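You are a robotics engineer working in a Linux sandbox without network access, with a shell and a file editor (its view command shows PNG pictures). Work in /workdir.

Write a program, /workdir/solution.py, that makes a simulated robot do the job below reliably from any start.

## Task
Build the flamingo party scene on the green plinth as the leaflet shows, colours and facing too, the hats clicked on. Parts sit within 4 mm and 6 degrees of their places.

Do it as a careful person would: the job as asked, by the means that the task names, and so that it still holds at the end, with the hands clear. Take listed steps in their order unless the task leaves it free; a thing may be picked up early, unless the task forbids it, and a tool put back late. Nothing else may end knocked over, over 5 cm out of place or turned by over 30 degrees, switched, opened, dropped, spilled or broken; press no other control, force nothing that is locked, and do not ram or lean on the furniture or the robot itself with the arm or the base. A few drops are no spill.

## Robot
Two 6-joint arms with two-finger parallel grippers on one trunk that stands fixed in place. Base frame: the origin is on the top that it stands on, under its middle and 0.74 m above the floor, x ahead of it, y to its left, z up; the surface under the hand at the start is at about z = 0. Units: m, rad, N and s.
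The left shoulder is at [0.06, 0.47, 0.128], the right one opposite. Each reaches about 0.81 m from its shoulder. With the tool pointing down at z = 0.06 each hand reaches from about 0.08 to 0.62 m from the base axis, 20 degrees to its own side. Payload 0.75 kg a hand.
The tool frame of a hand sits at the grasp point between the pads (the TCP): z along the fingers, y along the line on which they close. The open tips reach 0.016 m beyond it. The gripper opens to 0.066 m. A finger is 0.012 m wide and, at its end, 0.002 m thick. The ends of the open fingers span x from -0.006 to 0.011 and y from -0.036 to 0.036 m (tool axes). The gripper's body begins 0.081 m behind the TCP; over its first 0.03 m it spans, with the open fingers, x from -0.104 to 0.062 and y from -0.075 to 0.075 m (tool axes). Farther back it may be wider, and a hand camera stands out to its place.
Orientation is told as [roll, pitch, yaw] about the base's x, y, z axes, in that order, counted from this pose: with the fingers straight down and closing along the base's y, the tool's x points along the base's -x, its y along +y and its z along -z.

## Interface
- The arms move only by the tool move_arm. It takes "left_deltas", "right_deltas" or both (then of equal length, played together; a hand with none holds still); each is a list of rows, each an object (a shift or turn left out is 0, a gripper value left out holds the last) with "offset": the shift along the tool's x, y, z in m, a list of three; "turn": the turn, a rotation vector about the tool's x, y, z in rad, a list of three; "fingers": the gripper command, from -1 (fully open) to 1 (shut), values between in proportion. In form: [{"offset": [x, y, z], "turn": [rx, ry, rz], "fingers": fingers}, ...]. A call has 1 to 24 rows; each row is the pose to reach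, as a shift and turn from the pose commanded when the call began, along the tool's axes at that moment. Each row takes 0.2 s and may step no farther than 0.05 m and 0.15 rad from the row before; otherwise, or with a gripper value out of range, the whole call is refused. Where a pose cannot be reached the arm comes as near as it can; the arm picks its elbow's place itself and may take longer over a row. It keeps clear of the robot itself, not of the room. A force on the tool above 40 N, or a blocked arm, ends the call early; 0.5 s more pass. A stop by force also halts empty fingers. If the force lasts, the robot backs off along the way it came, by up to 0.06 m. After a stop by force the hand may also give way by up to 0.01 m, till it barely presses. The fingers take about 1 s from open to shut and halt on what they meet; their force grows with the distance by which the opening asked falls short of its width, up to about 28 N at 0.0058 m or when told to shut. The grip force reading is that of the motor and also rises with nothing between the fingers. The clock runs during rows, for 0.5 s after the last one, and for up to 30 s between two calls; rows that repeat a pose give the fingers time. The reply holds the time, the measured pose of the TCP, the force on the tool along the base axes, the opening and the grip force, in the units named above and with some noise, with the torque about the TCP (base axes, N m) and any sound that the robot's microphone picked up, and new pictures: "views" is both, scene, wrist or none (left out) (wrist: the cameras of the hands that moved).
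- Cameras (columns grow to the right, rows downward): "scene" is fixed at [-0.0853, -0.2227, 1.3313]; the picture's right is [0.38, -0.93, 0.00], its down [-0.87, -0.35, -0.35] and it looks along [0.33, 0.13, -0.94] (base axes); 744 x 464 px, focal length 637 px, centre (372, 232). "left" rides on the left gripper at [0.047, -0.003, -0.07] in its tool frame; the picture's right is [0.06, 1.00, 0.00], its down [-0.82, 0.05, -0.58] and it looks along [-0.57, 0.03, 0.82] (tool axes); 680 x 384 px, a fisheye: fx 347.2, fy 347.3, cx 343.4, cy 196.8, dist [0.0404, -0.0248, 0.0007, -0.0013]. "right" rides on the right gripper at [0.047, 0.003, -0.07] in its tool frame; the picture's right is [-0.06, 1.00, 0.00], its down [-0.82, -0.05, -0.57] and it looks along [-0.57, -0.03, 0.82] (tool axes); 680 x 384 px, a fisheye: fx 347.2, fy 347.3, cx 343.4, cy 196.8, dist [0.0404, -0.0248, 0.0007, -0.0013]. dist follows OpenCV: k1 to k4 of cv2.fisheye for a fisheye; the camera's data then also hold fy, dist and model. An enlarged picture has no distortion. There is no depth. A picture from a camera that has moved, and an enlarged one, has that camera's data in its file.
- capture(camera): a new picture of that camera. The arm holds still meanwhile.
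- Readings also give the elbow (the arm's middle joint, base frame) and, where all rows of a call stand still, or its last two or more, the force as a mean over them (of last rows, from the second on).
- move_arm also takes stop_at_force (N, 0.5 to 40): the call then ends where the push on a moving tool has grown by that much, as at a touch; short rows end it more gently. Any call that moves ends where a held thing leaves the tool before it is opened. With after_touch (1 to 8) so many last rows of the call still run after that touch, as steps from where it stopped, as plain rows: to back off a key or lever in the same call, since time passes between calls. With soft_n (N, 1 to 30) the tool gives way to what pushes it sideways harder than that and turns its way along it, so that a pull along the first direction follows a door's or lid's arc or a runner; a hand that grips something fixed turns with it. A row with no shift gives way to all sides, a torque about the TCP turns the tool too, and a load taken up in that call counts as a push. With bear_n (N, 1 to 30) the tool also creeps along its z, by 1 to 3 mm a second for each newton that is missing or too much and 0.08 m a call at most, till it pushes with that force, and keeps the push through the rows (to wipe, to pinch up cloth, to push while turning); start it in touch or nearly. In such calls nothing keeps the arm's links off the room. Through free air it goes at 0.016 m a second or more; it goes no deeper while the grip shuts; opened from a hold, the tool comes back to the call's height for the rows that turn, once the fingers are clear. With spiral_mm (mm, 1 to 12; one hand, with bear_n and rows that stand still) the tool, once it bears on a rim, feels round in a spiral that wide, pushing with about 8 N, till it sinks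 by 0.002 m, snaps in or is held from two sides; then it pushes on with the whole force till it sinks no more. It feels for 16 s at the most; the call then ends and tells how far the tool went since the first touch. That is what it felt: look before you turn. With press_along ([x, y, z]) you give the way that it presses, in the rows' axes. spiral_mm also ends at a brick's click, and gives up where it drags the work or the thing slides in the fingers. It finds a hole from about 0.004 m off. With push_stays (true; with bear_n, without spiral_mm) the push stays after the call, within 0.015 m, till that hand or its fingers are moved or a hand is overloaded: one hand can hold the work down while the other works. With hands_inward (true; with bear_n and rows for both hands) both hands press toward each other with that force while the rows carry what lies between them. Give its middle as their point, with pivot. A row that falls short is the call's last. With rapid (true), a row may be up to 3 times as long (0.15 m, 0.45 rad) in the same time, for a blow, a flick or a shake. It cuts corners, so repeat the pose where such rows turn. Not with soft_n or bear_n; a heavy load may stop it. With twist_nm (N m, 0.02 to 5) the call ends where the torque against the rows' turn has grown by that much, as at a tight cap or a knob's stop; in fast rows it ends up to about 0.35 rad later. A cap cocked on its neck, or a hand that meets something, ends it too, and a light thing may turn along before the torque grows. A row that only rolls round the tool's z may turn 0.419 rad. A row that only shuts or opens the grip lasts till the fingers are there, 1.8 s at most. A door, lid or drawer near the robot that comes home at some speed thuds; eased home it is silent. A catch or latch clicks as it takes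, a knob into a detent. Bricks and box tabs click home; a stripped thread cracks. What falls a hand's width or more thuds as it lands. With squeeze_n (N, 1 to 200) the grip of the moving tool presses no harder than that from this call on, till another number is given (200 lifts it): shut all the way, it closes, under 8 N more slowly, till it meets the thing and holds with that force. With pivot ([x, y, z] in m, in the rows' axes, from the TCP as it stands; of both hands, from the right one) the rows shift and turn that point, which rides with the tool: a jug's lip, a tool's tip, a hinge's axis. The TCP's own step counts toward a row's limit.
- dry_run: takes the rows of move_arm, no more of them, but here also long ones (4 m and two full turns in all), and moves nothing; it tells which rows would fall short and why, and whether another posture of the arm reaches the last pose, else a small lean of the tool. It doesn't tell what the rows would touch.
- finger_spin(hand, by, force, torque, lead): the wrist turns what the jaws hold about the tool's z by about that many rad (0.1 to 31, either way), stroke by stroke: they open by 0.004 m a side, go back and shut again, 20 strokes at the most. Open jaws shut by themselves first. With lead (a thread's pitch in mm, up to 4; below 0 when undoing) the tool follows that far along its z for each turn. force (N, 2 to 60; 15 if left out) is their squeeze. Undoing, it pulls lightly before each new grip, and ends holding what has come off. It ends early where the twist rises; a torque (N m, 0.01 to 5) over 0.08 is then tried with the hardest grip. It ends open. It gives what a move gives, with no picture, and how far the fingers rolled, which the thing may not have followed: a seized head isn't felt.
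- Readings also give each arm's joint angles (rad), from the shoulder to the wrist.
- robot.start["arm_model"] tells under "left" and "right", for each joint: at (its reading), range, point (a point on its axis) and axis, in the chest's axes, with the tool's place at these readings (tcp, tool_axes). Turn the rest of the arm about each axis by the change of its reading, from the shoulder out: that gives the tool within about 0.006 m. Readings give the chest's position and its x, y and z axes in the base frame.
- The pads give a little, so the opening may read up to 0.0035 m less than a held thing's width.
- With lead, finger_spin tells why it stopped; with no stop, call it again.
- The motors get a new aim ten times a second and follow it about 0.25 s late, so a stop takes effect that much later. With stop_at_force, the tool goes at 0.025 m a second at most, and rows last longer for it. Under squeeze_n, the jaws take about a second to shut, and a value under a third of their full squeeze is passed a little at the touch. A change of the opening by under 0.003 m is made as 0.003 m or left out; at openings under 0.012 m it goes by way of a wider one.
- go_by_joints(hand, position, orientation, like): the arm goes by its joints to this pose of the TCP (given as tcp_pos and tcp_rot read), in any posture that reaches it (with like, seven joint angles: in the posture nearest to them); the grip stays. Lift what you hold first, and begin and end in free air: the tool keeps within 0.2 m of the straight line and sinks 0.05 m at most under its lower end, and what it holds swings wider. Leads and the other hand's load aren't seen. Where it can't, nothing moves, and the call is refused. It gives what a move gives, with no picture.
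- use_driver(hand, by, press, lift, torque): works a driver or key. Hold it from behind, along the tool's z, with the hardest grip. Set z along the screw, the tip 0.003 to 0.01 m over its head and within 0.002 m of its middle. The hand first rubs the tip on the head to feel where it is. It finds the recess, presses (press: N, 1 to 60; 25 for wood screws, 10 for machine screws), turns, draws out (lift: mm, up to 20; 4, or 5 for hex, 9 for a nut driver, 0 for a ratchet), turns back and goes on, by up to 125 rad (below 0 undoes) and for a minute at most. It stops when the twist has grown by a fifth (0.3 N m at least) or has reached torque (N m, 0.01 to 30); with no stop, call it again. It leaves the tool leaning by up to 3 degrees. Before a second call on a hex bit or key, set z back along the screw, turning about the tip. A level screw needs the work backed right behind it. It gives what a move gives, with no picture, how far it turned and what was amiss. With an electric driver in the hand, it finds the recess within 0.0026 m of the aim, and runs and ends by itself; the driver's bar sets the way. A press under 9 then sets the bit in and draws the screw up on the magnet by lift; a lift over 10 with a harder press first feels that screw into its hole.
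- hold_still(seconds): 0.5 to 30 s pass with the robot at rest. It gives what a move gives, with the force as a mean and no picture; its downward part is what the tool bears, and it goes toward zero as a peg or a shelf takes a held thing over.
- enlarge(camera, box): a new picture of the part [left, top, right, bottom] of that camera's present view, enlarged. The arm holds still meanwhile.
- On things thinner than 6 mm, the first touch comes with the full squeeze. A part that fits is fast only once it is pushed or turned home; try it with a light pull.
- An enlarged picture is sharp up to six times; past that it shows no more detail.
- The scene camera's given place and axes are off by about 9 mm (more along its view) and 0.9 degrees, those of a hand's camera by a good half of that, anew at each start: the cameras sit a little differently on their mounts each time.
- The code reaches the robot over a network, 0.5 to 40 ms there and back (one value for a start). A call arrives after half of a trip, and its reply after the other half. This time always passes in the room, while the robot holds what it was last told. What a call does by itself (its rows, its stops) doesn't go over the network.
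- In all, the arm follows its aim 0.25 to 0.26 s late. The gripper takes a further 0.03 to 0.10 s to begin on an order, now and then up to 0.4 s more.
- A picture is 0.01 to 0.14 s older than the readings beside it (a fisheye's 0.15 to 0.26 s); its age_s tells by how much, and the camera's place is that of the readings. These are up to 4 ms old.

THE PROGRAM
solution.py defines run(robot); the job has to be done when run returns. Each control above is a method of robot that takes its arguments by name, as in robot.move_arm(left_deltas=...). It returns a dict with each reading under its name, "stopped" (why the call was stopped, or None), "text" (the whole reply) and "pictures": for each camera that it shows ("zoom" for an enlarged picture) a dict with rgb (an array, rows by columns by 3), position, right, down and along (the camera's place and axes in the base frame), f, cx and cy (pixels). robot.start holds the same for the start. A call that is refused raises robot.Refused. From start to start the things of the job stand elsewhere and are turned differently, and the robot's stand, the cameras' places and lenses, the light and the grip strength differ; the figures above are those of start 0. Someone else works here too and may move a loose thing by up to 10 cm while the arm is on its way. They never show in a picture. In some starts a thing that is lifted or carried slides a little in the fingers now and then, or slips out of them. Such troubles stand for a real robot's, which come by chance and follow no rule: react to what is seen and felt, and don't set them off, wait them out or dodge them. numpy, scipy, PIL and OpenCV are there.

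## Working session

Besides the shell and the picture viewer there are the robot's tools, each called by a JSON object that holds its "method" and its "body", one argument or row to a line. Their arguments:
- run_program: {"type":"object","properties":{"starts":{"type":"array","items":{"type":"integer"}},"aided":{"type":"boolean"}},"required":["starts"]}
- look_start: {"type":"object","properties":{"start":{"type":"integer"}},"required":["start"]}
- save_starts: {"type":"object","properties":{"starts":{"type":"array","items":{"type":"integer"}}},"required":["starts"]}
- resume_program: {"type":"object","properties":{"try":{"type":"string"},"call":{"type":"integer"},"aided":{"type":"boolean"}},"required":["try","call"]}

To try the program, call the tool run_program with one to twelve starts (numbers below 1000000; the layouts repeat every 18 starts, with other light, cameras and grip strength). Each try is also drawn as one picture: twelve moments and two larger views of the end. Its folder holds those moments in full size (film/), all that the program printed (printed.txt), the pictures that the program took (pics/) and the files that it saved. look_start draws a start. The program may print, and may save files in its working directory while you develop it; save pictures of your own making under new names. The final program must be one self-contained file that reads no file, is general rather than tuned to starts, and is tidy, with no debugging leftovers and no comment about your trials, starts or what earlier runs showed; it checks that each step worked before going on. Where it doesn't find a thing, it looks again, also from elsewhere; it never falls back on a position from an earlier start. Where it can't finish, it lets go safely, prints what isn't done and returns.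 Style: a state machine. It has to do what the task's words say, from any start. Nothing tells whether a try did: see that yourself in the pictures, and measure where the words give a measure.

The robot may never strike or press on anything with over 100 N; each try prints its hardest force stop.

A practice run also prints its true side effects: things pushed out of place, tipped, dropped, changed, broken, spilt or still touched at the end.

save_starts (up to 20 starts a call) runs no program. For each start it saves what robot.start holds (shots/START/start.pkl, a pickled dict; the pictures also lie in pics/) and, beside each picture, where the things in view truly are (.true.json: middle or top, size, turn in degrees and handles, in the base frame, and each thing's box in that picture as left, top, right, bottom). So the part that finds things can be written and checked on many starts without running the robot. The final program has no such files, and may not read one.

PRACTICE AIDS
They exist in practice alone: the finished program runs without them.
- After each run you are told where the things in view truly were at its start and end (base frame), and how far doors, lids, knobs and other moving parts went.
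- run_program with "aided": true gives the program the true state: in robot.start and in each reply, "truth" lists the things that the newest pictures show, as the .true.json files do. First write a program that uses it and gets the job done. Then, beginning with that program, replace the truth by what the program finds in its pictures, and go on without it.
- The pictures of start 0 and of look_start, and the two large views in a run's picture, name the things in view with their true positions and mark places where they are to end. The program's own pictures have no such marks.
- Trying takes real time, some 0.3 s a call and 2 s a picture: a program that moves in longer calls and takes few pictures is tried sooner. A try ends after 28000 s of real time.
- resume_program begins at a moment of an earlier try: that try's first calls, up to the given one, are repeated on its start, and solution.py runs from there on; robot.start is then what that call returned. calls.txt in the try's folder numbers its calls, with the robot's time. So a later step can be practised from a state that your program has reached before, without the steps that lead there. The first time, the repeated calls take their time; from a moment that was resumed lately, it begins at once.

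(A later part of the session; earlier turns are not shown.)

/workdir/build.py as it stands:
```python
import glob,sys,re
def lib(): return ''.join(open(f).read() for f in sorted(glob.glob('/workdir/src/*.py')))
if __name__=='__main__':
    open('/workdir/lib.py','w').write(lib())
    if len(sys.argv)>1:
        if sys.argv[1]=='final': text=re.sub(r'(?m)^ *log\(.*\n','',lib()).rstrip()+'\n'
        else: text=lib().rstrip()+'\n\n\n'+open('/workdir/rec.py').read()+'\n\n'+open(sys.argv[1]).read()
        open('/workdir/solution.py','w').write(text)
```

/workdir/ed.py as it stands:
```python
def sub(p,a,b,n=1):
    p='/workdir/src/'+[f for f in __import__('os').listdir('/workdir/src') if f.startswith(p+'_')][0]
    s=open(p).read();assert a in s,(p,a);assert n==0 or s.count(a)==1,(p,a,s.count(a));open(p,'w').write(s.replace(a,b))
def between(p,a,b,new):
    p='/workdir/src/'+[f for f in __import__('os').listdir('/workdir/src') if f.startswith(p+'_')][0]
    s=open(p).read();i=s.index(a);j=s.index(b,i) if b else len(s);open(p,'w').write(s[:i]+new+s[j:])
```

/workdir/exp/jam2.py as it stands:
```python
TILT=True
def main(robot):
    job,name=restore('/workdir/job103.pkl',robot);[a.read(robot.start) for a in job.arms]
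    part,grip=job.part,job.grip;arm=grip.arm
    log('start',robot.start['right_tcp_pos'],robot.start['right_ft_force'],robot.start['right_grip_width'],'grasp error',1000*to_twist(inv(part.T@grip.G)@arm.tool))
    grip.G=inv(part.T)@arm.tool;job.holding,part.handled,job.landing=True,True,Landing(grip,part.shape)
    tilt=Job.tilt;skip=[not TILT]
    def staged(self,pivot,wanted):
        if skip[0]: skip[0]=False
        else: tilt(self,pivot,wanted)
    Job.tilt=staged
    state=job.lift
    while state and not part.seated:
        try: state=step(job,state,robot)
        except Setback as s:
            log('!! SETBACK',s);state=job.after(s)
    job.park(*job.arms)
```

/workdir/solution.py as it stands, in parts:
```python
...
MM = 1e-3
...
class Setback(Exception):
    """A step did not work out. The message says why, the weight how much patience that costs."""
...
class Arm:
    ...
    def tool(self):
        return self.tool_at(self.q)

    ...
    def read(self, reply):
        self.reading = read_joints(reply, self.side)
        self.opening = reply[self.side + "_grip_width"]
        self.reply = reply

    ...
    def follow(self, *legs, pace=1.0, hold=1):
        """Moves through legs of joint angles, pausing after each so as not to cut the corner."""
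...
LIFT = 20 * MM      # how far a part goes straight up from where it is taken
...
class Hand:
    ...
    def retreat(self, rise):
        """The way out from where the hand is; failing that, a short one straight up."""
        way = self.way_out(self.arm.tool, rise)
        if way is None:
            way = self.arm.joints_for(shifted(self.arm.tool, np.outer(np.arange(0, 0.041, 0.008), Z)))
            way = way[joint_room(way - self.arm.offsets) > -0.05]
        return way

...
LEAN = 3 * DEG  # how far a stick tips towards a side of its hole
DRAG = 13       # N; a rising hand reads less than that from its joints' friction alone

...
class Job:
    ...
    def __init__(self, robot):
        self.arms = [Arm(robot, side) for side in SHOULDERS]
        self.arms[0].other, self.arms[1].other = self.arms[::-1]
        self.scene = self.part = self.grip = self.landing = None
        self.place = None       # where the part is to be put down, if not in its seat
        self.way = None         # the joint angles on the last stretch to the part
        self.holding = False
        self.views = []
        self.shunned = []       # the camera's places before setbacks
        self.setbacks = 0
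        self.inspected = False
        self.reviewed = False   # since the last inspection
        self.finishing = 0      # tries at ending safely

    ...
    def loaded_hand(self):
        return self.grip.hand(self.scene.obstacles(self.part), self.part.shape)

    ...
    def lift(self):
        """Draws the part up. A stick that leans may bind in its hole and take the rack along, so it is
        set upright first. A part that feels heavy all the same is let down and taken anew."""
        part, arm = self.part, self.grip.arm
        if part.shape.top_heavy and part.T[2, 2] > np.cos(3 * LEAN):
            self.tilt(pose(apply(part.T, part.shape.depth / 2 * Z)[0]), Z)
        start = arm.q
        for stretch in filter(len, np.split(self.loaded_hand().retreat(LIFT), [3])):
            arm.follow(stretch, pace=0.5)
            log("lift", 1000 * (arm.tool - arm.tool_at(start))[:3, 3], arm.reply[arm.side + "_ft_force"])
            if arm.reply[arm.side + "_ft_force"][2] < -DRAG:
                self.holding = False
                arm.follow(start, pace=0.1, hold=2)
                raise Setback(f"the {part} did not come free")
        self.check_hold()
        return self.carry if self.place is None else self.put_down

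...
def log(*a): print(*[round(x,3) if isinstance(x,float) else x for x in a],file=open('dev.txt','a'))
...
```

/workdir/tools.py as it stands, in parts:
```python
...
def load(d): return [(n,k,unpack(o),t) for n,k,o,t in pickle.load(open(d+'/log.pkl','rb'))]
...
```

```bash
cd /workdir && cat src/j_landing.py && sed -n 1,140p src/i_planning.py
```

```text
# ------------------------------------------------------------------ seating

NEARBY = np.dstack(np.meshgrid(*[np.arange(-35, 36) * 0.1 * MM] * 2, indexing="ij"))


class Landing:
    """Brings a held part's foot into its seat. The joints stick and slip, so the part is made to hover
    again and again till it hangs right. Then the shoulder alone lowers it, on an arc that is known."""

    def __init__(self, grip, shape):
        self.grip, self.arm, self.shape, self.mouth = grip, grip.arm, shape, None
        self.belief = (1 + np.sum(NEARBY ** 2, -1) / (0.7 * MM) ** 2) ** -3     # where the seat truly is
        self.lag = np.zeros(6)

    def aim_at(self, mouth, T):
        """Takes the mouth's turn that suits a part hanging at the pose T."""
        if self.shape.turns == 0:
            self.mouth = pose(mouth[:3, 3], frame(mouth[:3, 2], T[:3, 0]))
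        else:
            self.mouth = nearest_turn(mouth, self.shape, T)
        self.arm.heard_snap = False

    def joints(self, twist):
        return self.arm.joints_for(self.mouth @ from_twist(twist) @ self.grip.G)

    def foot(self, q=None):
        """The foot's shift and turn from the mouth."""
        return to_twist(inv(self.mouth) @ self.arm.tool_at(self.arm.q if q is None else q) @ inv(self.grip.G))

    @property
    def depth(self):
        return -self.foot()[2]

    def swung(self, q, height):
        """The joint angles with the shoulder turned till the foot is at the height."""
        for _ in range(2):
            now, then = self.foot(q + np.outer((0, 1e-3), SHOULDER))[:, 2]
            q = q + SHOULDER * 1e-3 * (height - now) / (then - now)
        return q

    def enters(self, foot):
        """For each place where the seat may be, the chance that the foot enters it."""
        play = np.maximum(self.shape.play - [abs(foot[5]) * self.shape.span, 0], 0.02 * MM)
        edges = np.tanh((NEARBY - foot[:2] + [[[play]], [[-play]]]) / (0.4 * MM))
        return np.prod(edges[0] - edges[1], -1) / 4

    def hover(self):
        """Hovers till the foot hangs over the likeliest place."""
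        chances = cv2.filter2D(self.belief, -1, self.enters(np.zeros(6)), borderType=cv2.BORDER_CONSTANT)
        wanted = np.r_[NEARBY.reshape(-1, 2)[chances.argmax()], 0, 0, 0, 0]
        for fussiness in np.linspace(0.88, 0.1, 30):
            q = self.joints(wanted - self.lag * [1, 1, 0, 0, 0, 1])
            self.arm.follow([self.swung(q, 15 * MM)] * 2, self.swung(q, 6 * MM - self.lag[2]), hold=2)
            foot = self.foot(self.swung(self.arm.q, 0))
            self.lag += 0.4 * (foot - wanted - (self.depth + 6 * MM) * np.eye(6)[2])
            log("   hover", 1000 * foot, -1000 * self.depth, float(np.sum(self.belief * self.enters(foot)) / chances.max()))
            if np.sum(self.belief * self.enters(foot)) > fussiness * chances.max():
                break
        return foot

    def touch_down(self):
        """One try; tells whether the foot went in. If not, the foot is lifted again."""
        foot, q = self.hover(), self.arm.q
        for aim, least, enough in np.array([(3.5, 1, 2.6), (7, 3.5, 3.5)]) * MM:
            self.arm.send(np.array([self.arm.aim_for(self.swung(q, -aim), SHOULDER)] * 2))
            log("  touch", 1000 * foot[[0, 1, 5]], 1000 * self.foot()[:3], self.arm.reply[self.arm.side + "_ft_force"])
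            if self.depth > enough:
                return True
            if self.depth < least:
                break
        if self.shape.chamfered and self.push(4.5 * MM, 3):
            return True
        if self.depth > -1.5 * MM:
            self.belief *= 1 - 0.85 * self.enters(foot)
        self.arm.send(np.array([self.arm.aim_for(self.swung(q, 10 * MM), -SHOULDER)] * 2))
        return False

    def push(self, depth, force=0.0):
        """Moves the foot straight down to the depth and presses there; tells whether it gets that deep."""
        q = self.joints(np.r_[self.foot()[:2], -depth, 0, 0, 0])
        torque = -force * rates(self.foot, q)[2]
        aim = self.arm.aim_for(q, np.clip((q - self.arm.q) / 0.005 + torque / 0.5, -1, 1)) + torque / STIFFNESS
        self.arm.send(np.linspace(self.arm.aim, aim, 3)[[1, 2, 2]])
        log("  push", 1000 * depth, force, 1000 * self.foot(), self.arm.reply[self.arm.side + "_ft_force"], [l for l in self.arm.reply["text"].split("\n") if not l.startswith(("left", "right", "chest", "t:"))])
        return self.depth > depth - 1.5 * MM

    def slide_home(self):
        """Lets a loose fit down to the bottom of its seat."""
        self.push(0.65 * self.shape.depth)
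        return any(self.push(self.shape.depth, force) for force in (1, 4, 7)) or self.depth > self.shape.depth - 3 * MM

    def click_home(self):
        """Presses a push fit harder and harder till it snaps. Where the fingers slide, they take it anew."""
        for _ in range(3):
            start = self.arm.q
            for force in range(3, 25, 3):
                if self.arm.heard_snap or self.depth > self.shape.depth + 2.5 * MM:
                    break
                self.push(self.depth, force)
            if self.arm.heard_snap:
                return True
            self.arm.follow(self.arm.q)
            self.arm.grip(self.grip.opening)
            self.arm.follow(start, hold=2)
            self.arm.grip(0)
        return False


# ---------------------------------------------------------------- planning

FREE = 14 * MM      # the room that a hand keeps in transit
LIFT = 20 * MM      # how far a part goes straight up from where it is taken
FOREARM_RADII = np.array([80, 50, 50, 50, 50]) * MM
DETOURS = np.array([(0, 0, 40), (0, 0, 90), (0, 0, 160), (-60, 0, 50), (0, 60, 30), (0, -60, 30)]) * MM


@dataclass
class Hand:
    """An arm with its fingers so far open, carrying balls (in the tool frame) past obstacles."""
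    arm: Arm
    obstacles: np.ndarray
    opening: float = OPEN
    load: np.ndarray = None

    def gaps(self, q, horizon=0.025):
        """The room around each ball of the hand and the forearm; none where the joints can't go."""
        q = np.atleast_2d(q)
        balls = hand_balls(round(self.opening, 3))
        room = np.full((len(q), len(balls) + 6), -1.0)
        able = self.arm.can_take(q)
        elbow, wrist, tool = forward(self.arm.side, q[able])
        centres = apply(self.arm.base @ tool, balls[:, :3])
        forearm = np.linspace(elbow, wrist, 6, axis=1)[:, :5]
        shoulder, radii = SHOULDERS[self.arm.side], balls[:, 3]
        own = np.c_[off_line(centres[:, -25:-4], wrist[:, None], elbow[:, None]) - radii[-25:-4] - 0.04,
                    off_line(centres[:, ::3], shoulder * [1, 1, 0], shoulder * [1, 1, 0.9]) - radii[::3] - 0.108,
                    off_line(centres[:, -25:], shoulder, elbow[:, None]) - radii[-25:] - 0.066]
        others = gaps(self.arm.other.boxes(), centres, balls[:, 3] + 0.012, horizon)
        room[able] = np.c_[np.minimum(gaps(self.obstacles, centres, balls[:, 3], horizon), others),
                           gaps(np.r_[self.obstacles, self.arm.other.boxes()], forearm, FOREARM_RADII, horizon),
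                           np.where(own.min(1, initial=1) > 0, horizon, -1)]
        return room

    def load_gaps(self, q, obstacles):
        if self.load is None:
            return np.full(len(q), 1.0)
        return gaps(obstacles, apply(self.arm.tool_at(q), self.load[:, :3]), self.load[:, 3]).min(1)

    def room(self, q):
        q = np.atleast_2d(q)
        return np.minimum(self.gaps(q).min(1), self.load_gaps(q, np.r_[self.obstacles, self.arm.other.boxes()]))

    def way_out(self, T, rise=0.0):
        """Joint angles from the tool pose straight up by the rise, then straight on into free air."""
        ways, distances = [], np.arange(0, 0.22, 0.008)
        homeward = unit((SHOULDERS[self.arm.side] - T[:3, 3]) * [1, 1, 0])
        for direction in (Z, -T[:3, 2], unit(Z - T[:3, 2]), unit(Z + homeward)):
            shifts = np.outer(np.minimum(distances, rise), Z) + np.outer(np.maximum(distances - rise, 0), direction)
            q = self.arm.joints_for(shifted(T, shifts))
            room, load = self.gaps(q), self.load_gaps(q, self.obstacles)
            hand, fingers = room.min(1), room[:, :FINGER_BALLS].min(1)
            rising = distances <= rise
            excused = np.clip(2 * MM - load[rising][-1], 0, 0.012)      # a part may lie in an obstacle's padding
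            tight = np.minimum(hand, np.where(rising, 1, load + excused))
            smooth = np.abs(np.diff(q, axis=0, prepend=q[:1])).max(1) < 0.2
            reached = np.logical_and.accumulate(smooth & (tight > np.clip(hand[0], -0.01, 2 * MM) - 1 * MM))
            free = reached & (np.minimum(fingers, load) > FREE + 3 * MM) & (distances > 0.03)
            cost = np.cumsum(np.exp(-tight.clip(0) / (4 * MM)) + 0.03) + 500 * (FREE + 3 * MM - hand).clip(0)
            ways += [(cost[end], q[:end + 1]) for end in np.flatnonzero(free)]
        return min(ways, key=lambda way: way[0])[1] if ways else None

    def retreat(self, rise):
        """The way out from where the hand is; failing that, a short one straight up."""
        way = self.way_out(self.arm.tool, rise)
        if way is None:
            way = self.arm.joints_for(shifted(self.arm.tool, np.outer(np.arange(0, 0.041, 0.008), Z)))
            way = way[joint_room(way - self.arm.offsets) > -0.05]
        return way

    def passable(self, a, b):
        """Whether the straight way in joint space is free. From an end that is a little tight, the room must grow."""
        count = 3 + int(np.abs(b - a) @ [0.7, 0.7, 0.5, 0.25, 0.3, 0.12] / 0.014)
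        room = self.room(np.linspace(a, b, count))
        first, last = np.where(room > -FREE, room, 0)[[0, -1]]
        growth = 1.5 * MM * np.arange(count) - 2 * MM
        return (room > np.minimum(first + growth, last + growth[::-1]).clip(None, FREE))[1:-1].all()

    def route(self, start, goal):
        """Corners of a free path in joint space, found by lazy search among likely and random stops."""
        if self.passable(start, goal):
            return [goal]
        ends = np.array([start, goal])
        detours = self.arm.joints_for(shifted(self.arm.tool_at(ends), DETOURS[:, None]))
        stops = np.vstack([*detours, rest_joints(self.arm),
                           *(q + [0, -back, 0, 0, 0, 0] for q in (start, goal, ends.mean(0)) for back in (0.25, 0.6))])
        nodes, verdicts = ends, {(0, 1): False}
        for _ in range(7):
            nodes = np.r_[nodes, stops[self.room(stops) > FREE]]
            lengths = (np.abs(nodes[:, None] - nodes) * [3, 3, 2, 1, 1, 1]).max(-1) + 0.3
            for _ in range(40):
                for edge in (edge for edge, good in verdicts.items() if not good):
                    lengths[edge] = lengths[edge[::-1]] = np.inf
                before = dijkstra(lengths, indices=1, return_predecessors=True)[1]
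                path = [0]
                while before[path[-1]] >= 0:
                    path.append(before[path[-1]])
                if path[-1] != 1:
                    break
                for edge in map(tuple, np.sort(np.c_[path[:-1], path[1:]])):
                    if edge not in verdicts:
                        verdicts[edge] = self.passable(*nodes[list(edge)])
                    if not verdicts[edge]:
                        break
                else:
                    return list(nodes[path[1:]])
            stops = np.r_[nodes[RANDOM.integers(len(nodes), size=12)] + RANDOM.normal(0, 0.25, (12, 6)),
                          np.repeat(ends, 5, 0) + RANDOM.normal(0, 0.12, (10, 6))]
        return None

    def go(self, goal, *then, hold=1):
        route = self.route(self.arm.q, goal)
        if route is None:
            raise Setback(f"the {self.arm.side} arm found no free path")
        self.arm.follow(*route, *then, hold=hold)


def rest_joints(arm):
    return arm.joints_for(pose(SHOULDERS[arm.side] * [1, 0.9, 0] + [0.17, 0, 0.3], FINGERS_DOWN))


def viewpoints(arm, obstacles, sights, screens, elevations, distances, shunned):
    """The routes to two places from which the hand's camera sees the sights past the screens, from
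    different sides and, if it can, away from the shunned places."""
    azimuth, elevation, distance, roll = combinations(np.arange(0, 360, 15) * DEG, np.array(elevations) * DEG,
                                                      distances, (0, -0.7, 0.7))
    q = arm.sighting(sights.mean(0), azimuth, elevation, distance, roll)
    able = np.flatnonzero(joint_room(q - arm.offsets) > 0.05)
    hand = Hand(arm, obstacles)
    able = able[hand.room(q[able]) > FREE + 4 * MM]
    able = able[Hand(arm, obstacles, OPEN / 4).room(q[able]) > FREE]     # nothing stands between the fingers
    q, rays = q[able], heading(azimuth, -elevation)[able]
    eyes = (arm.tool_at(q) @ arm.mount)[:, None, :3, 3]
    shown = 1 - hidden(np.r_[screens, arm.other.boxes()], eyes, sights + 3 * MM * unit(eyes - sights)).mean(1)
    cost = (6 * (1 - shown) + 4 * distance[able] + 0.3 * np.abs(roll[able]) + np.where(shown < 0.3, 50, 0)
            + 1.5 * np.exp(-(norm(eyes - np.reshape(shunned, (-1, 3)), axis=-1) / 0.05) ** 2).sum(1)
            + 1.5 * np.abs(elevation[able] - elevations[0] * DEG) + 0.3 * np.exp(-joint_room(q) / 0.2))
    crossing = norm(np.cross(rays[:, None], rays), axis=-1)
    travel = 0.25 * np.abs(q[:, None] - q).max(-1)
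```

```bash
cd /workdir && python3 - <<'E'
from ed import *
sub('k','''        start = arm.q
        for stretch in filter(len, np.split(self.loaded_hand().retreat(LIFT), [3])):''','''        start, height = arm.q, arm.tool[2, 3]
        for stretch in filter(len, np.split(self.loaded_hand().retreat(LIFT), [3])):''')
sub('k','''                self.holding = False
                arm.follow(start, pace=0.1, hold=2)
                raise Setback(f"the {part} did not come free")''','''                arm.follow(start, pace=0.1, hold=2)
                log("lowered", 1000 * (arm.tool[2, 3] - height), arm.reply[arm.side + "_ft_force"])
                self.holding = arm.tool[2, 3] > height + 5 * MM     # if it won't go back, it has come out
                raise Setback(f"the {part} did not come free at once")''')
E
sed -i 's/^TILT=True/TILT=False/' exp/jam2.py && python3 build.py exp/jam2.py && python3 lint.py
```

```text
unused globals ['run']
unused attrs []
unknown attrs ['Refused', 'cache', 'capture', 'enlarge', 'start', 'x']
long lines []
```

{"method": "resume_program", "body": {
  "try": "039_start103",
  "call": 545
}}

```text
start 103: the program ran to its end; ended at 1089 s after 44 calls; force stops 0; side effects: none; picture: runs/045_start103/film.png
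truly, at the start (base frame, m): flamingo figure middle [0.377, 0.23, 0.067], turned -90.0 degrees; flamingo figure middle [0.377, 0.15, 0.061], turned -90.0 degrees; balloon bunch middle [0.327, 0.23, 0.03], turned -90.0 degrees; balloon bunch middle [0.327, 0.15, 0.03], turned -90.0 degrees; balloon bunch middle [0.277, 0.19, 0.03], turned -90.0 degrees; backdrop middle [0.427, 0.19, 0.091], turned -90.0 degrees; tall balloon middle [0.377, -0.346, 0.065], turned -90.0 degrees; tall balloon middle [0.418, -0.224, 0.065], turned -90.0 degrees; short balloon middle [0.332, -0.305, 0.045], turned -90.0 degrees; short balloon middle [0.313, -0.289, 0.029], turned -162.0 degrees; tall balloon middle [0.416, -0.304, 0.065], turned -90.0 degrees; tall balloon middle [0.378, -0.264, 0.065], turned -90.0 degrees; short balloon middle [0.45, -0.174, 0.011], turned -111.0 degrees; short balloon middle [0.428, -0.121, 0.013], turned 28.0 degrees; toy present middle [0.243, -0.452, 0.014], turned 163.0 degrees; toy present middle [0.176, -0.073, 0.02], turned 19.0 degrees
truly, at the end (base frame, m): flamingo figure middle [0.269, -0.009, 0.071], turned -90.0 degrees; flamingo figure middle [0.274, -0.079, 0.065], turned 90.0 degrees; balloon bunch middle [0.214, 0.017, 0.034], turned -91.0 degrees; balloon bunch middle [0.242, -0.045, 0.034], turned -90.0 degrees; balloon bunch middle [0.213, -0.107, 0.034], turned -90.0 degrees; backdrop middle [0.426, 0.188, 0.091], turned -90.0 degrees; tall balloon middle [0.307, 0.04, 0.069], turned 27.0 degrees; tall balloon middle [0.416, -0.224, 0.064], turned -90.0 degrees; short balloon middle [0.258, 0.037, 0.049], turned -46.0 degrees; short balloon middle [0.235, 0.065, 0.049], turned -58.0 degrees; tall balloon middle [0.411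, -0.304, 0.064], turned -90.0 degrees; tall balloon middle [0.376, -0.264, 0.064], turned -90.0 degrees; short balloon middle [0.259, -0.127, 0.049], turned 75.0 degrees; short balloon middle [0.233, -0.155, 0.049], turned 85.0 degrees; toy present middle [0.213, -0.028, 0.026], turned -91.0 degrees; toy present middle [0.214, -0.062, 0.026], turned -1.0 degrees
```

```bash
cd /workdir && grep -v "hover" runs/045_start103/printed.txt | cut -c1-220 | head -70
```

```text
(no output)
```

```bash
cd /workdir && ls runs/045_start103 && cat lg.py && cat rec.py | head -40
```

```text
calls.txt
dev.txt
film
film.png
log.pkl
pics
printed.txt
s0545_lift.pkl
s0547_recover.pkl
s0550_choose.pkl
s0550_locate.pkl
s0556_approach.pkl
s0556_plan.pkl
s0560_grasp.pkl
s0562_lift.pkl
s0565_carry.pkl
s0567_measure.pkl
s0573_insert.pkl
s0580_lean.pkl
s0581_release.pkl
solution.py
import sys,re
run,s,lo,hi=map(int,sys.argv[1:5]);on=False
for l in open('runs/%03d_start%d/dev.txt'%(run,s)):
    if l.startswith('=='): on=lo<=int(l.split()[1])<=hi;l=re.sub(r' cpu=.*','',l)
    if on and (len(sys.argv)>5 or not l.startswith('   hover')): print(re.sub(r' +',' ',l.rstrip())[:210])
import pickle, time, traceback, copy, os
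LOG=[];CALLS=[0]
def pack(o):
    o=dict(o)
    if 'pictures' in o: o['pictures']={c:{**p,'rgb':np.zeros(0)} for c,p in o['pictures'].items()}
    return o
class Rec:
    def __init__(s,r): s.r=r; s.start=r.start; s.Refused=r.Refused; s.tag=''
    def __getattr__(s,n):
        def f(**kw):
            CALLS[0]+=1
            o=getattr(s.r,n)(**kw); LOG.append((n,kw,pack(o),s.tag)); s.t=o.get('t',s.__dict__.get('t',0)); return o
        return f
def log(*a): print(*[round(x,3) if isinstance(x,float) else x for x in a],file=open('dev.txt','a'))
class Pk(pickle.Pickler):
    def persistent_id(s,o):
        if isinstance(o,Rec): return ('robot',)
        if isinstance(o,type) and globals().get(o.__name__) is o and o.__module__==Rec.__module__: return ('class',o.__name__)
    def reducer_override(s,o):
        if type(o).__module__==Rec.__module__ and not isinstance(o,type):
            d=dict(o.__dict__)
            if isinstance(o,View):
                d['lens']={**d['lens'],'rgb':cv2.imencode('.jpg',np.ascontiguousarray(d['lens']['rgb'],'u1'),[1,97])[1]};del d['rgb'],d['paints']
            if isinstance(o,Arm): d['reply']=pack(d['reply']);d['lens']={**d['lens'],'rgb':np.zeros(d['lens']['rgb'].shape[:2]+(0,))}
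            return object.__new__,(type(o),),d
        return NotImplemented
def save(o,f):
    with open(f,'wb') as h: Pk(h).dump(o)
def restore(f,robot):
    class U(pickle.Unpickler):
        def persistent_load(s,p): return robot if p[0]=='robot' else globals()[p[1]]
    job,name,calls=U(open(f,'rb')).load()
    for v in job.views: v.lens['rgb']=cv2.imdecode(v.lens['rgb'],1);v.develop()
    for p,n in zip(job.scene.parts,kit()): p.shape,p.seat,p.colour=n.shape,n.seat,n.colour
    CALLS[0]=calls
    return job,name
def step(job,state,robot):
    """runs one state, logging and saving"""
    robot.tag=state.__name__;t=time.process_time()
    if job.scene is not None: save((job,state.__name__,CALLS[0]),'s%04d_%s.pkl'%(CALLS[0],state.__name__))
```

```bash
cd /workdir && grep -v "   hover" runs/045_start103/dev.txt | sed 's/  */ /g' | cut -c1-200 | head -70
```

```text
start [0.3741, -0.3504, 0.1159] [-1.0, -1.2, 4.7] 0.019 grasp error [-0. -0.01 -0.97 -0.16 2.28 -1.98]
== 545 lift purple tall balloon t=0 cpu=1
lift [-3.42 -0.96 4.32] [3.0, 1.5, -20.6]
lowered 4.429 [1.3, 1.0, 5.4]
!! SETBACK the purple tall balloon did not come free at once
== 547 recover purple tall balloon t=1014 cpu=1
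== 550 choose purple tall balloon t=1018 cpu=1
== 550 locate purple tall balloon t=1018 cpu=1
found purple tall balloon 0.712 [ 375.13 -348.48 111.14] [ 0.01 -0.03 1. ]
== 556 plan purple tall balloon t=1028 cpu=2
grip right [ 1.15 -4.29 89.28] [ 0.09 -0.33 -0.94] 27.5 1.588 False
== 556 approach purple tall balloon t=1028 cpu=2
approach 0.711 0.823 [1.27 0.07 0.16]
== 560 grasp purple tall balloon t=1038 cpu=2
grasp error [-0.06 1.04 -0.3 4.55 0.91 1.15]
width 0.019 33.0
== 562 lift purple tall balloon t=1041 cpu=2
tilt [ 0.78 -2.85 94.45] [-30.16 -8.24 0. ]
tilt [ 0.32 0.18 94.61] [ 1.95 -3.33 0. ]
lift [ 0.06 0.32 15.22] [0.3, 0.3, -7.2]
lift [-0.08 0.13 31.2 ] [0.3, 0.0, -6.9]
== 565 carry purple tall balloon t=1044 cpu=2
== 567 measure purple tall balloon t=1051 cpu=3
in hand [-1.27 0.27 -0.07 -7.2 -2.82 -0. ] 0.923 0 plinth [262.25 -45.38] -6.019
== 573 insert purple tall balloon t=1062 cpu=3
 touch [-0.4 -0.11 -0.75] [-1.03 0.89 -5.57] [-6.3, -15.2, -3.7]
 push 9.1 0.0 [ -1.17 1.16 -10.56 4.86 3.5 -1.1 ] [5.3, 14.0, 0.8] []
 push 14.0 1 [ 0.06 -1.03 -13.07 -6.75 -2.03 4.96] [6.6, 13.7, 9.5] []
== 580 lean purple tall balloon t=1073 cpu=3
tilt [ 0.37 0.05 95.43] [ 0.5 48.49 -0.03]
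tilt [ 4.82 -0.43 95.29] [-4.47 1.82 0.23]
== 581 release purple tall balloon t=1074 cpu=3
sits purple tall balloon 0.872 [ 1.12 -0.89 1.4 -0.26 -4.05 0. ]
```

```bash
cd /workdir && cat lifts.py | head -40 && python3 - <<'E'
import pickle,numpy as np
d=pickle.load(open('/workdir/lifts.pkl','rb'))
print(type(d),len(d)); print(d[:3] if isinstance(d,list) else list(d.items())[:3])
E
```

```text
"""lifts.py RUNS: each lift out of a rack: lean before, drift of the foot, force"""
from tools import *
out=[]
for run in sys.argv[1:]:
  for d in sorted(glob.glob('/workdir/runs/%03d_start*'%int(run))):
    if not os.path.exists(d+'/log.pkl'): continue
    L=calls(d)
    for f in sorted(glob.glob(d+'/s*_grasp.pkl')):
        c=int(os.path.basename(f)[1:5])
        try: job=restore(f,None)[0]
        except Exception as e: continue
        p=job.part;a=job.grip.arm
        if p.T[2,2]<0.95 or p.handled or p.shape.kind in('present','hat'): continue
        if c+3>len(L) or L[c+2][3]!='grasp': continue
        o1,o2=L[c+1][2],L[c+2][2]
        a.read(L[c][2]);T0=a.tool;a.read(o1);T1=a.tool;q1=a.q;G=inv(p.T)@T1;a.read(o2);T2=a.tool
        P2=T2@inv(G)
        rows=L[c+2][1][a.side+'_deltas']
        out.append(dict(d=d[-12:],c=c,part=str(p),side=a.side,lean=p.T[:2,2]*1000,foot=(P2-p.T)[:3,3]*1000,head=(T2-T1)[:3,3]*1000,f1=np.array(o1[a.side+'_ft_force']),f2=np.array(o2[a.side+'_ft_force']),
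                        rows=len(rows),rise=norm(rows[-1]['offset'])*1000,pos=p.T[:3,3]*1000,gz=G[:3,2],gy=T1[:3,1],heard=[re.findall('heard.*',L[j][2]['text']) for j in (c+2,c+3)],err=(T1[:3,3]-(p.T@job.grip.G)[:3,3])*1000))
pickle.dump(out,open('lifts.pkl','wb'))
<class 'list'> 522
[{'d': '/026_start18', 'c': 145, 'part': 'pink bunch', 'side': 'left', 'lean': array([0.33917484, 1.94813657]), 'foot': array([-9.60129706, 11.19828023, 32.62410234]), 'head': array([-9.75056143, 10.96303828, 32.61186289]), 'f1': array([ 0.4, -0.2,  8.1]), 'f2': array([ 7.9, -8.9, -3. ]), 'rows': 7, 'rise': np.float64(50.66113439375714), 'pos': array([374.98979245, 151.69001092,   9.22090173]), 'gz': array([ 0.00195316, -0.16500967, -0.98629002]), 'gy': array([0.99993646, 0.01119508, 0.00131779]), 'heard': [[], []], 'err': array([-0.49592431,  0.56803086, -0.43130951])}, {'d': '/026_start18', 'c': 190, 'part': 'yellow bunch', 'side': 'left', 'lean': array([1.50141928, 1.36618653]), 'foot': array([-11.19395856,  10.64074674,  32.80075941]), 'head': array([-11.16908728,  10.44839621,  32.79446315]), 'f1': array([ 2.9, -0.3,  8. ]), 'f2': array([ 7.2, -5.8, -3.8]), 'rows': 7, 'rise': np.float64(46.667017272550424), 'pos': array([374.11014992, 231.83546182,   9.14411477]), 'gz': array([ 0.00322122, -0.33494657, -0.94223162]), 'gy': array([0.99995579, 0.00921607, 0.00186687]), 'heard': [[], []], 'err': array([-0.37670121,  0.22421141, -0.7959377 ])}, {'d': '/026_start18', 'c': 220, 'part': 'purple bunch', 'side': 'left', 'lean': array([-2.70662597,  2.51896552]), 'foot': array([-0.33478721,  0.91634777, 30.87565642]), 'head': array([-0.29496753,  0.69057895, 30.87424293]), 'f1': array([-0.6,  1.3,  5.9]), 'f2': array([-1.1,  0.3, -7.7]), 'rows': 6, 'rise': np.float64(46.7422206019653), 'pos': array([324.68935062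, 191.11393818,   9.56524536]), 'gz': array([ 0.00568873, -0.50151207, -0.86513194]), 'gy': array([0.99991548, 0.00103021, 0.01296019]), 'heard': [[], []], 'err': array([-0.57550561,  0.36335107, -0.82287069])}]
```

```bash
cd /workdir && python3 - <<'E'
import pickle,numpy as np,collections
d=pickle.load(open('/workdir/lifts.pkl','rb'))
g=collections.defaultdict(list)
for x in d: g[x['d']].append(x['f2'][2])
for k,v in g.items(): print(k,len(v),np.round([min(v),np.median(v)],1))
g=collections.defaultdict(list)
for x in d: g[x['part'].split(' ',1)[-1]].append(x['f2'][2])
for k,v in g.items(): print(k,len(v),np.round([min(v),np.median(v)],1))
E
```

```text
/026_start18 10 [-7.7 -6.6]
/026_start19 10 [-8.  -6.4]
/026_start20 10 [-7.8 -6.8]
/026_start21 10 [-7.1 -6.4]
/026_start22 10 [-8.8 -6.8]
/026_start23 11 [-7.7 -6.1]
/026_start24 10 [-7.8 -6.6]
/026_start25 10 [-7.3 -6.8]
/026_start32 10 [-7.5 -6.4]
/026_start35 11 [-6.9 -6.3]
/027_start36 10 [-8.  -6.7]
/027_start37 10 [-7.5 -6.3]
/027_start38 10 [-8.6 -6.6]
/027_start39 10 [-7.6 -6.8]
/027_start40 10 [-7.7 -6.2]
/027_start41 11 [-7.3 -6.1]
/027_start42 10 [-7.6 -6.4]
/027_start43 10 [-7.2 -6.8]
/027_start44 10 [-7.5 -6.6]
/027_start45 10 [-7.5 -6. ]
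/027_start46 10 [-7.6 -6.3]
/027_start47 11 [-7.3 -6.5]
/028_start48 2 [-6.1 -3.8]
/028_start49 5 [-7.  -6.8]
/028_start50 2 [-2.9 -2.8]
/028_start51 6 [-6.9 -5.2]
/028_start52 4 [-7.4 -5.1]
/028_start53 11 [-7.8 -6.1]
/028_start54 10 [-7.8 -6.5]
/028_start55 10 [-7.7 -6.6]
/028_start56 10 [-7.8 -6.2]
/028_start57 10 [-7.7 -6.4]
/028_start58 10 [-7.8 -7.1]
/028_start59 12 [-8.6 -6. ]
/029_start60 10 [-7.6 -7. ]
/029_start61 10 [-7.9 -6.6]
/029_start62 10 [-7.2 -6.7]
/029_start63 10 [-7.8 -5.8]
/029_start64 10 [-7.7 -6.5]
/029_start65 11 [-8.4 -6.2]
/029_start66 10 [-7.6 -6.6]
/029_start67 11 [-8.2 -7. ]
/029_start68 10 [-7.8 -6.6]
/029_start69 11 [-7.5 -6.4]
/029_start70 10 [-7.9 -6.4]
/029_start71 11 [-7.6 -6.4]
036_start100 10 [-7.7 -6.1]
036_start101 11 [-7.5 -6.2]
036_start102 10 [-7.4 -6.6]
/036_start85 11 [-7.8 -6.6]
/036_start96 10 [-8.  -6.6]
/036_start97 10 [-7.8 -6. ]
/036_start98 10 [-8.1 -6.8]
/036_start99 10 [-7.3 -6.2]
bunch 161 [-8.4 -3.3]
flamingo 101 [-7.7 -6.3]
tall balloon 197 [-8.8 -6.6]
backdrop 49 [-8.6 -6.7]
short balloon 14 [-7.7 -6.6]
```

```bash
cd /workdir && python3 - <<'E'
from ed import *
sub('k','''[2] < -DRAG:''','''[2] < -DRAG - 1.5 * part.setbacks:''')
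sub('k','''height + 5 * MM     # if it won't go back, it has come out''','''height + 8 * MM     # if it won't go back, it has come out''')
sub('k','''# N; a rising hand reads less than that from its joints' friction alone''','''# N; a rising hand mostly reads less than that from its joints' friction alone''')
E
python3 build.py final && python3 lint.py && cp -r src bak/034 && cp solution.py bak/solution_034_final.py && grep -n "log(" solution.py | head; python3 -c "import ast;ast.parse(open('/workdir/solution.py').read())" && wc -l solution.py && sed -n 1,60p solution.py
```

```text
unused globals ['run']
unused attrs []
unknown attrs ['Refused', 'cache', 'capture', 'enlarge', 'start', 'x']
long lines []
2377 solution.py
"""Builds the flamingo party scene on the green plinth, in the order of the leaflet.

Both hands first look round, which calibrates them on the plinth and finds the parts. For each part,
one hand then takes it and holds it over its seat, while the other hand's camera measures both.
The states (see Job at the end of the file):

    survey -> choose -> locate -> plan -> approach -> grasp -> lift -> carry -> measure -> insert
    insert -> (click | lean) -> release -> choose -> ... -> inspect -> finish

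A part that is lost leads to search, one that lies awkwardly to put_down, a thing that has been moved
to review, and any other Setback to recover.
"""

import copy
import functools
import itertools
import re
from dataclasses import dataclass

import cv2
import numpy as np
from scipy import ndimage
from scipy.linalg import block_diag
from scipy.optimize import least_squares
from scipy.sparse.csgraph import dijkstra
from scipy.spatial.transform import Rotation

MM = 1e-3
DEG = np.pi / 180
X, Y, Z = np.eye(3)
inv = np.linalg.inv
norm = np.linalg.norm
RANDOM = np.random.default_rng(0)


class Setback(Exception):
    """A step did not work out. The message says why, the weight how much patience that costs."""

    def __init__(self, message, weight=1.0):
        super().__init__(message)
        self.weight = weight


class Displaced(Setback):
    """Something is off its place, so the plinth, the racks or the mat may have been moved."""


# ---------------------------------------------------------------- geometry
# A pose is a 4x4 matrix. Most helpers also take stacks of poses or points.

def pose(position=(0, 0, 0), axes=np.eye(3)):
    position, axes = np.asarray(position, float), np.asarray(axes, float)
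    T = np.zeros(np.broadcast_shapes(position.shape[:-1], axes.shape[:-2]) + (4, 4))
    T[..., :3, :3], T[..., :3, 3], T[..., 3, 3] = axes, position, 1
    return T


def turn(axis, angle):
    """The pose turned by angle about axis 0, 1 or 2."""
    T = pose(np.zeros(np.shape(angle) + (3,)))
```

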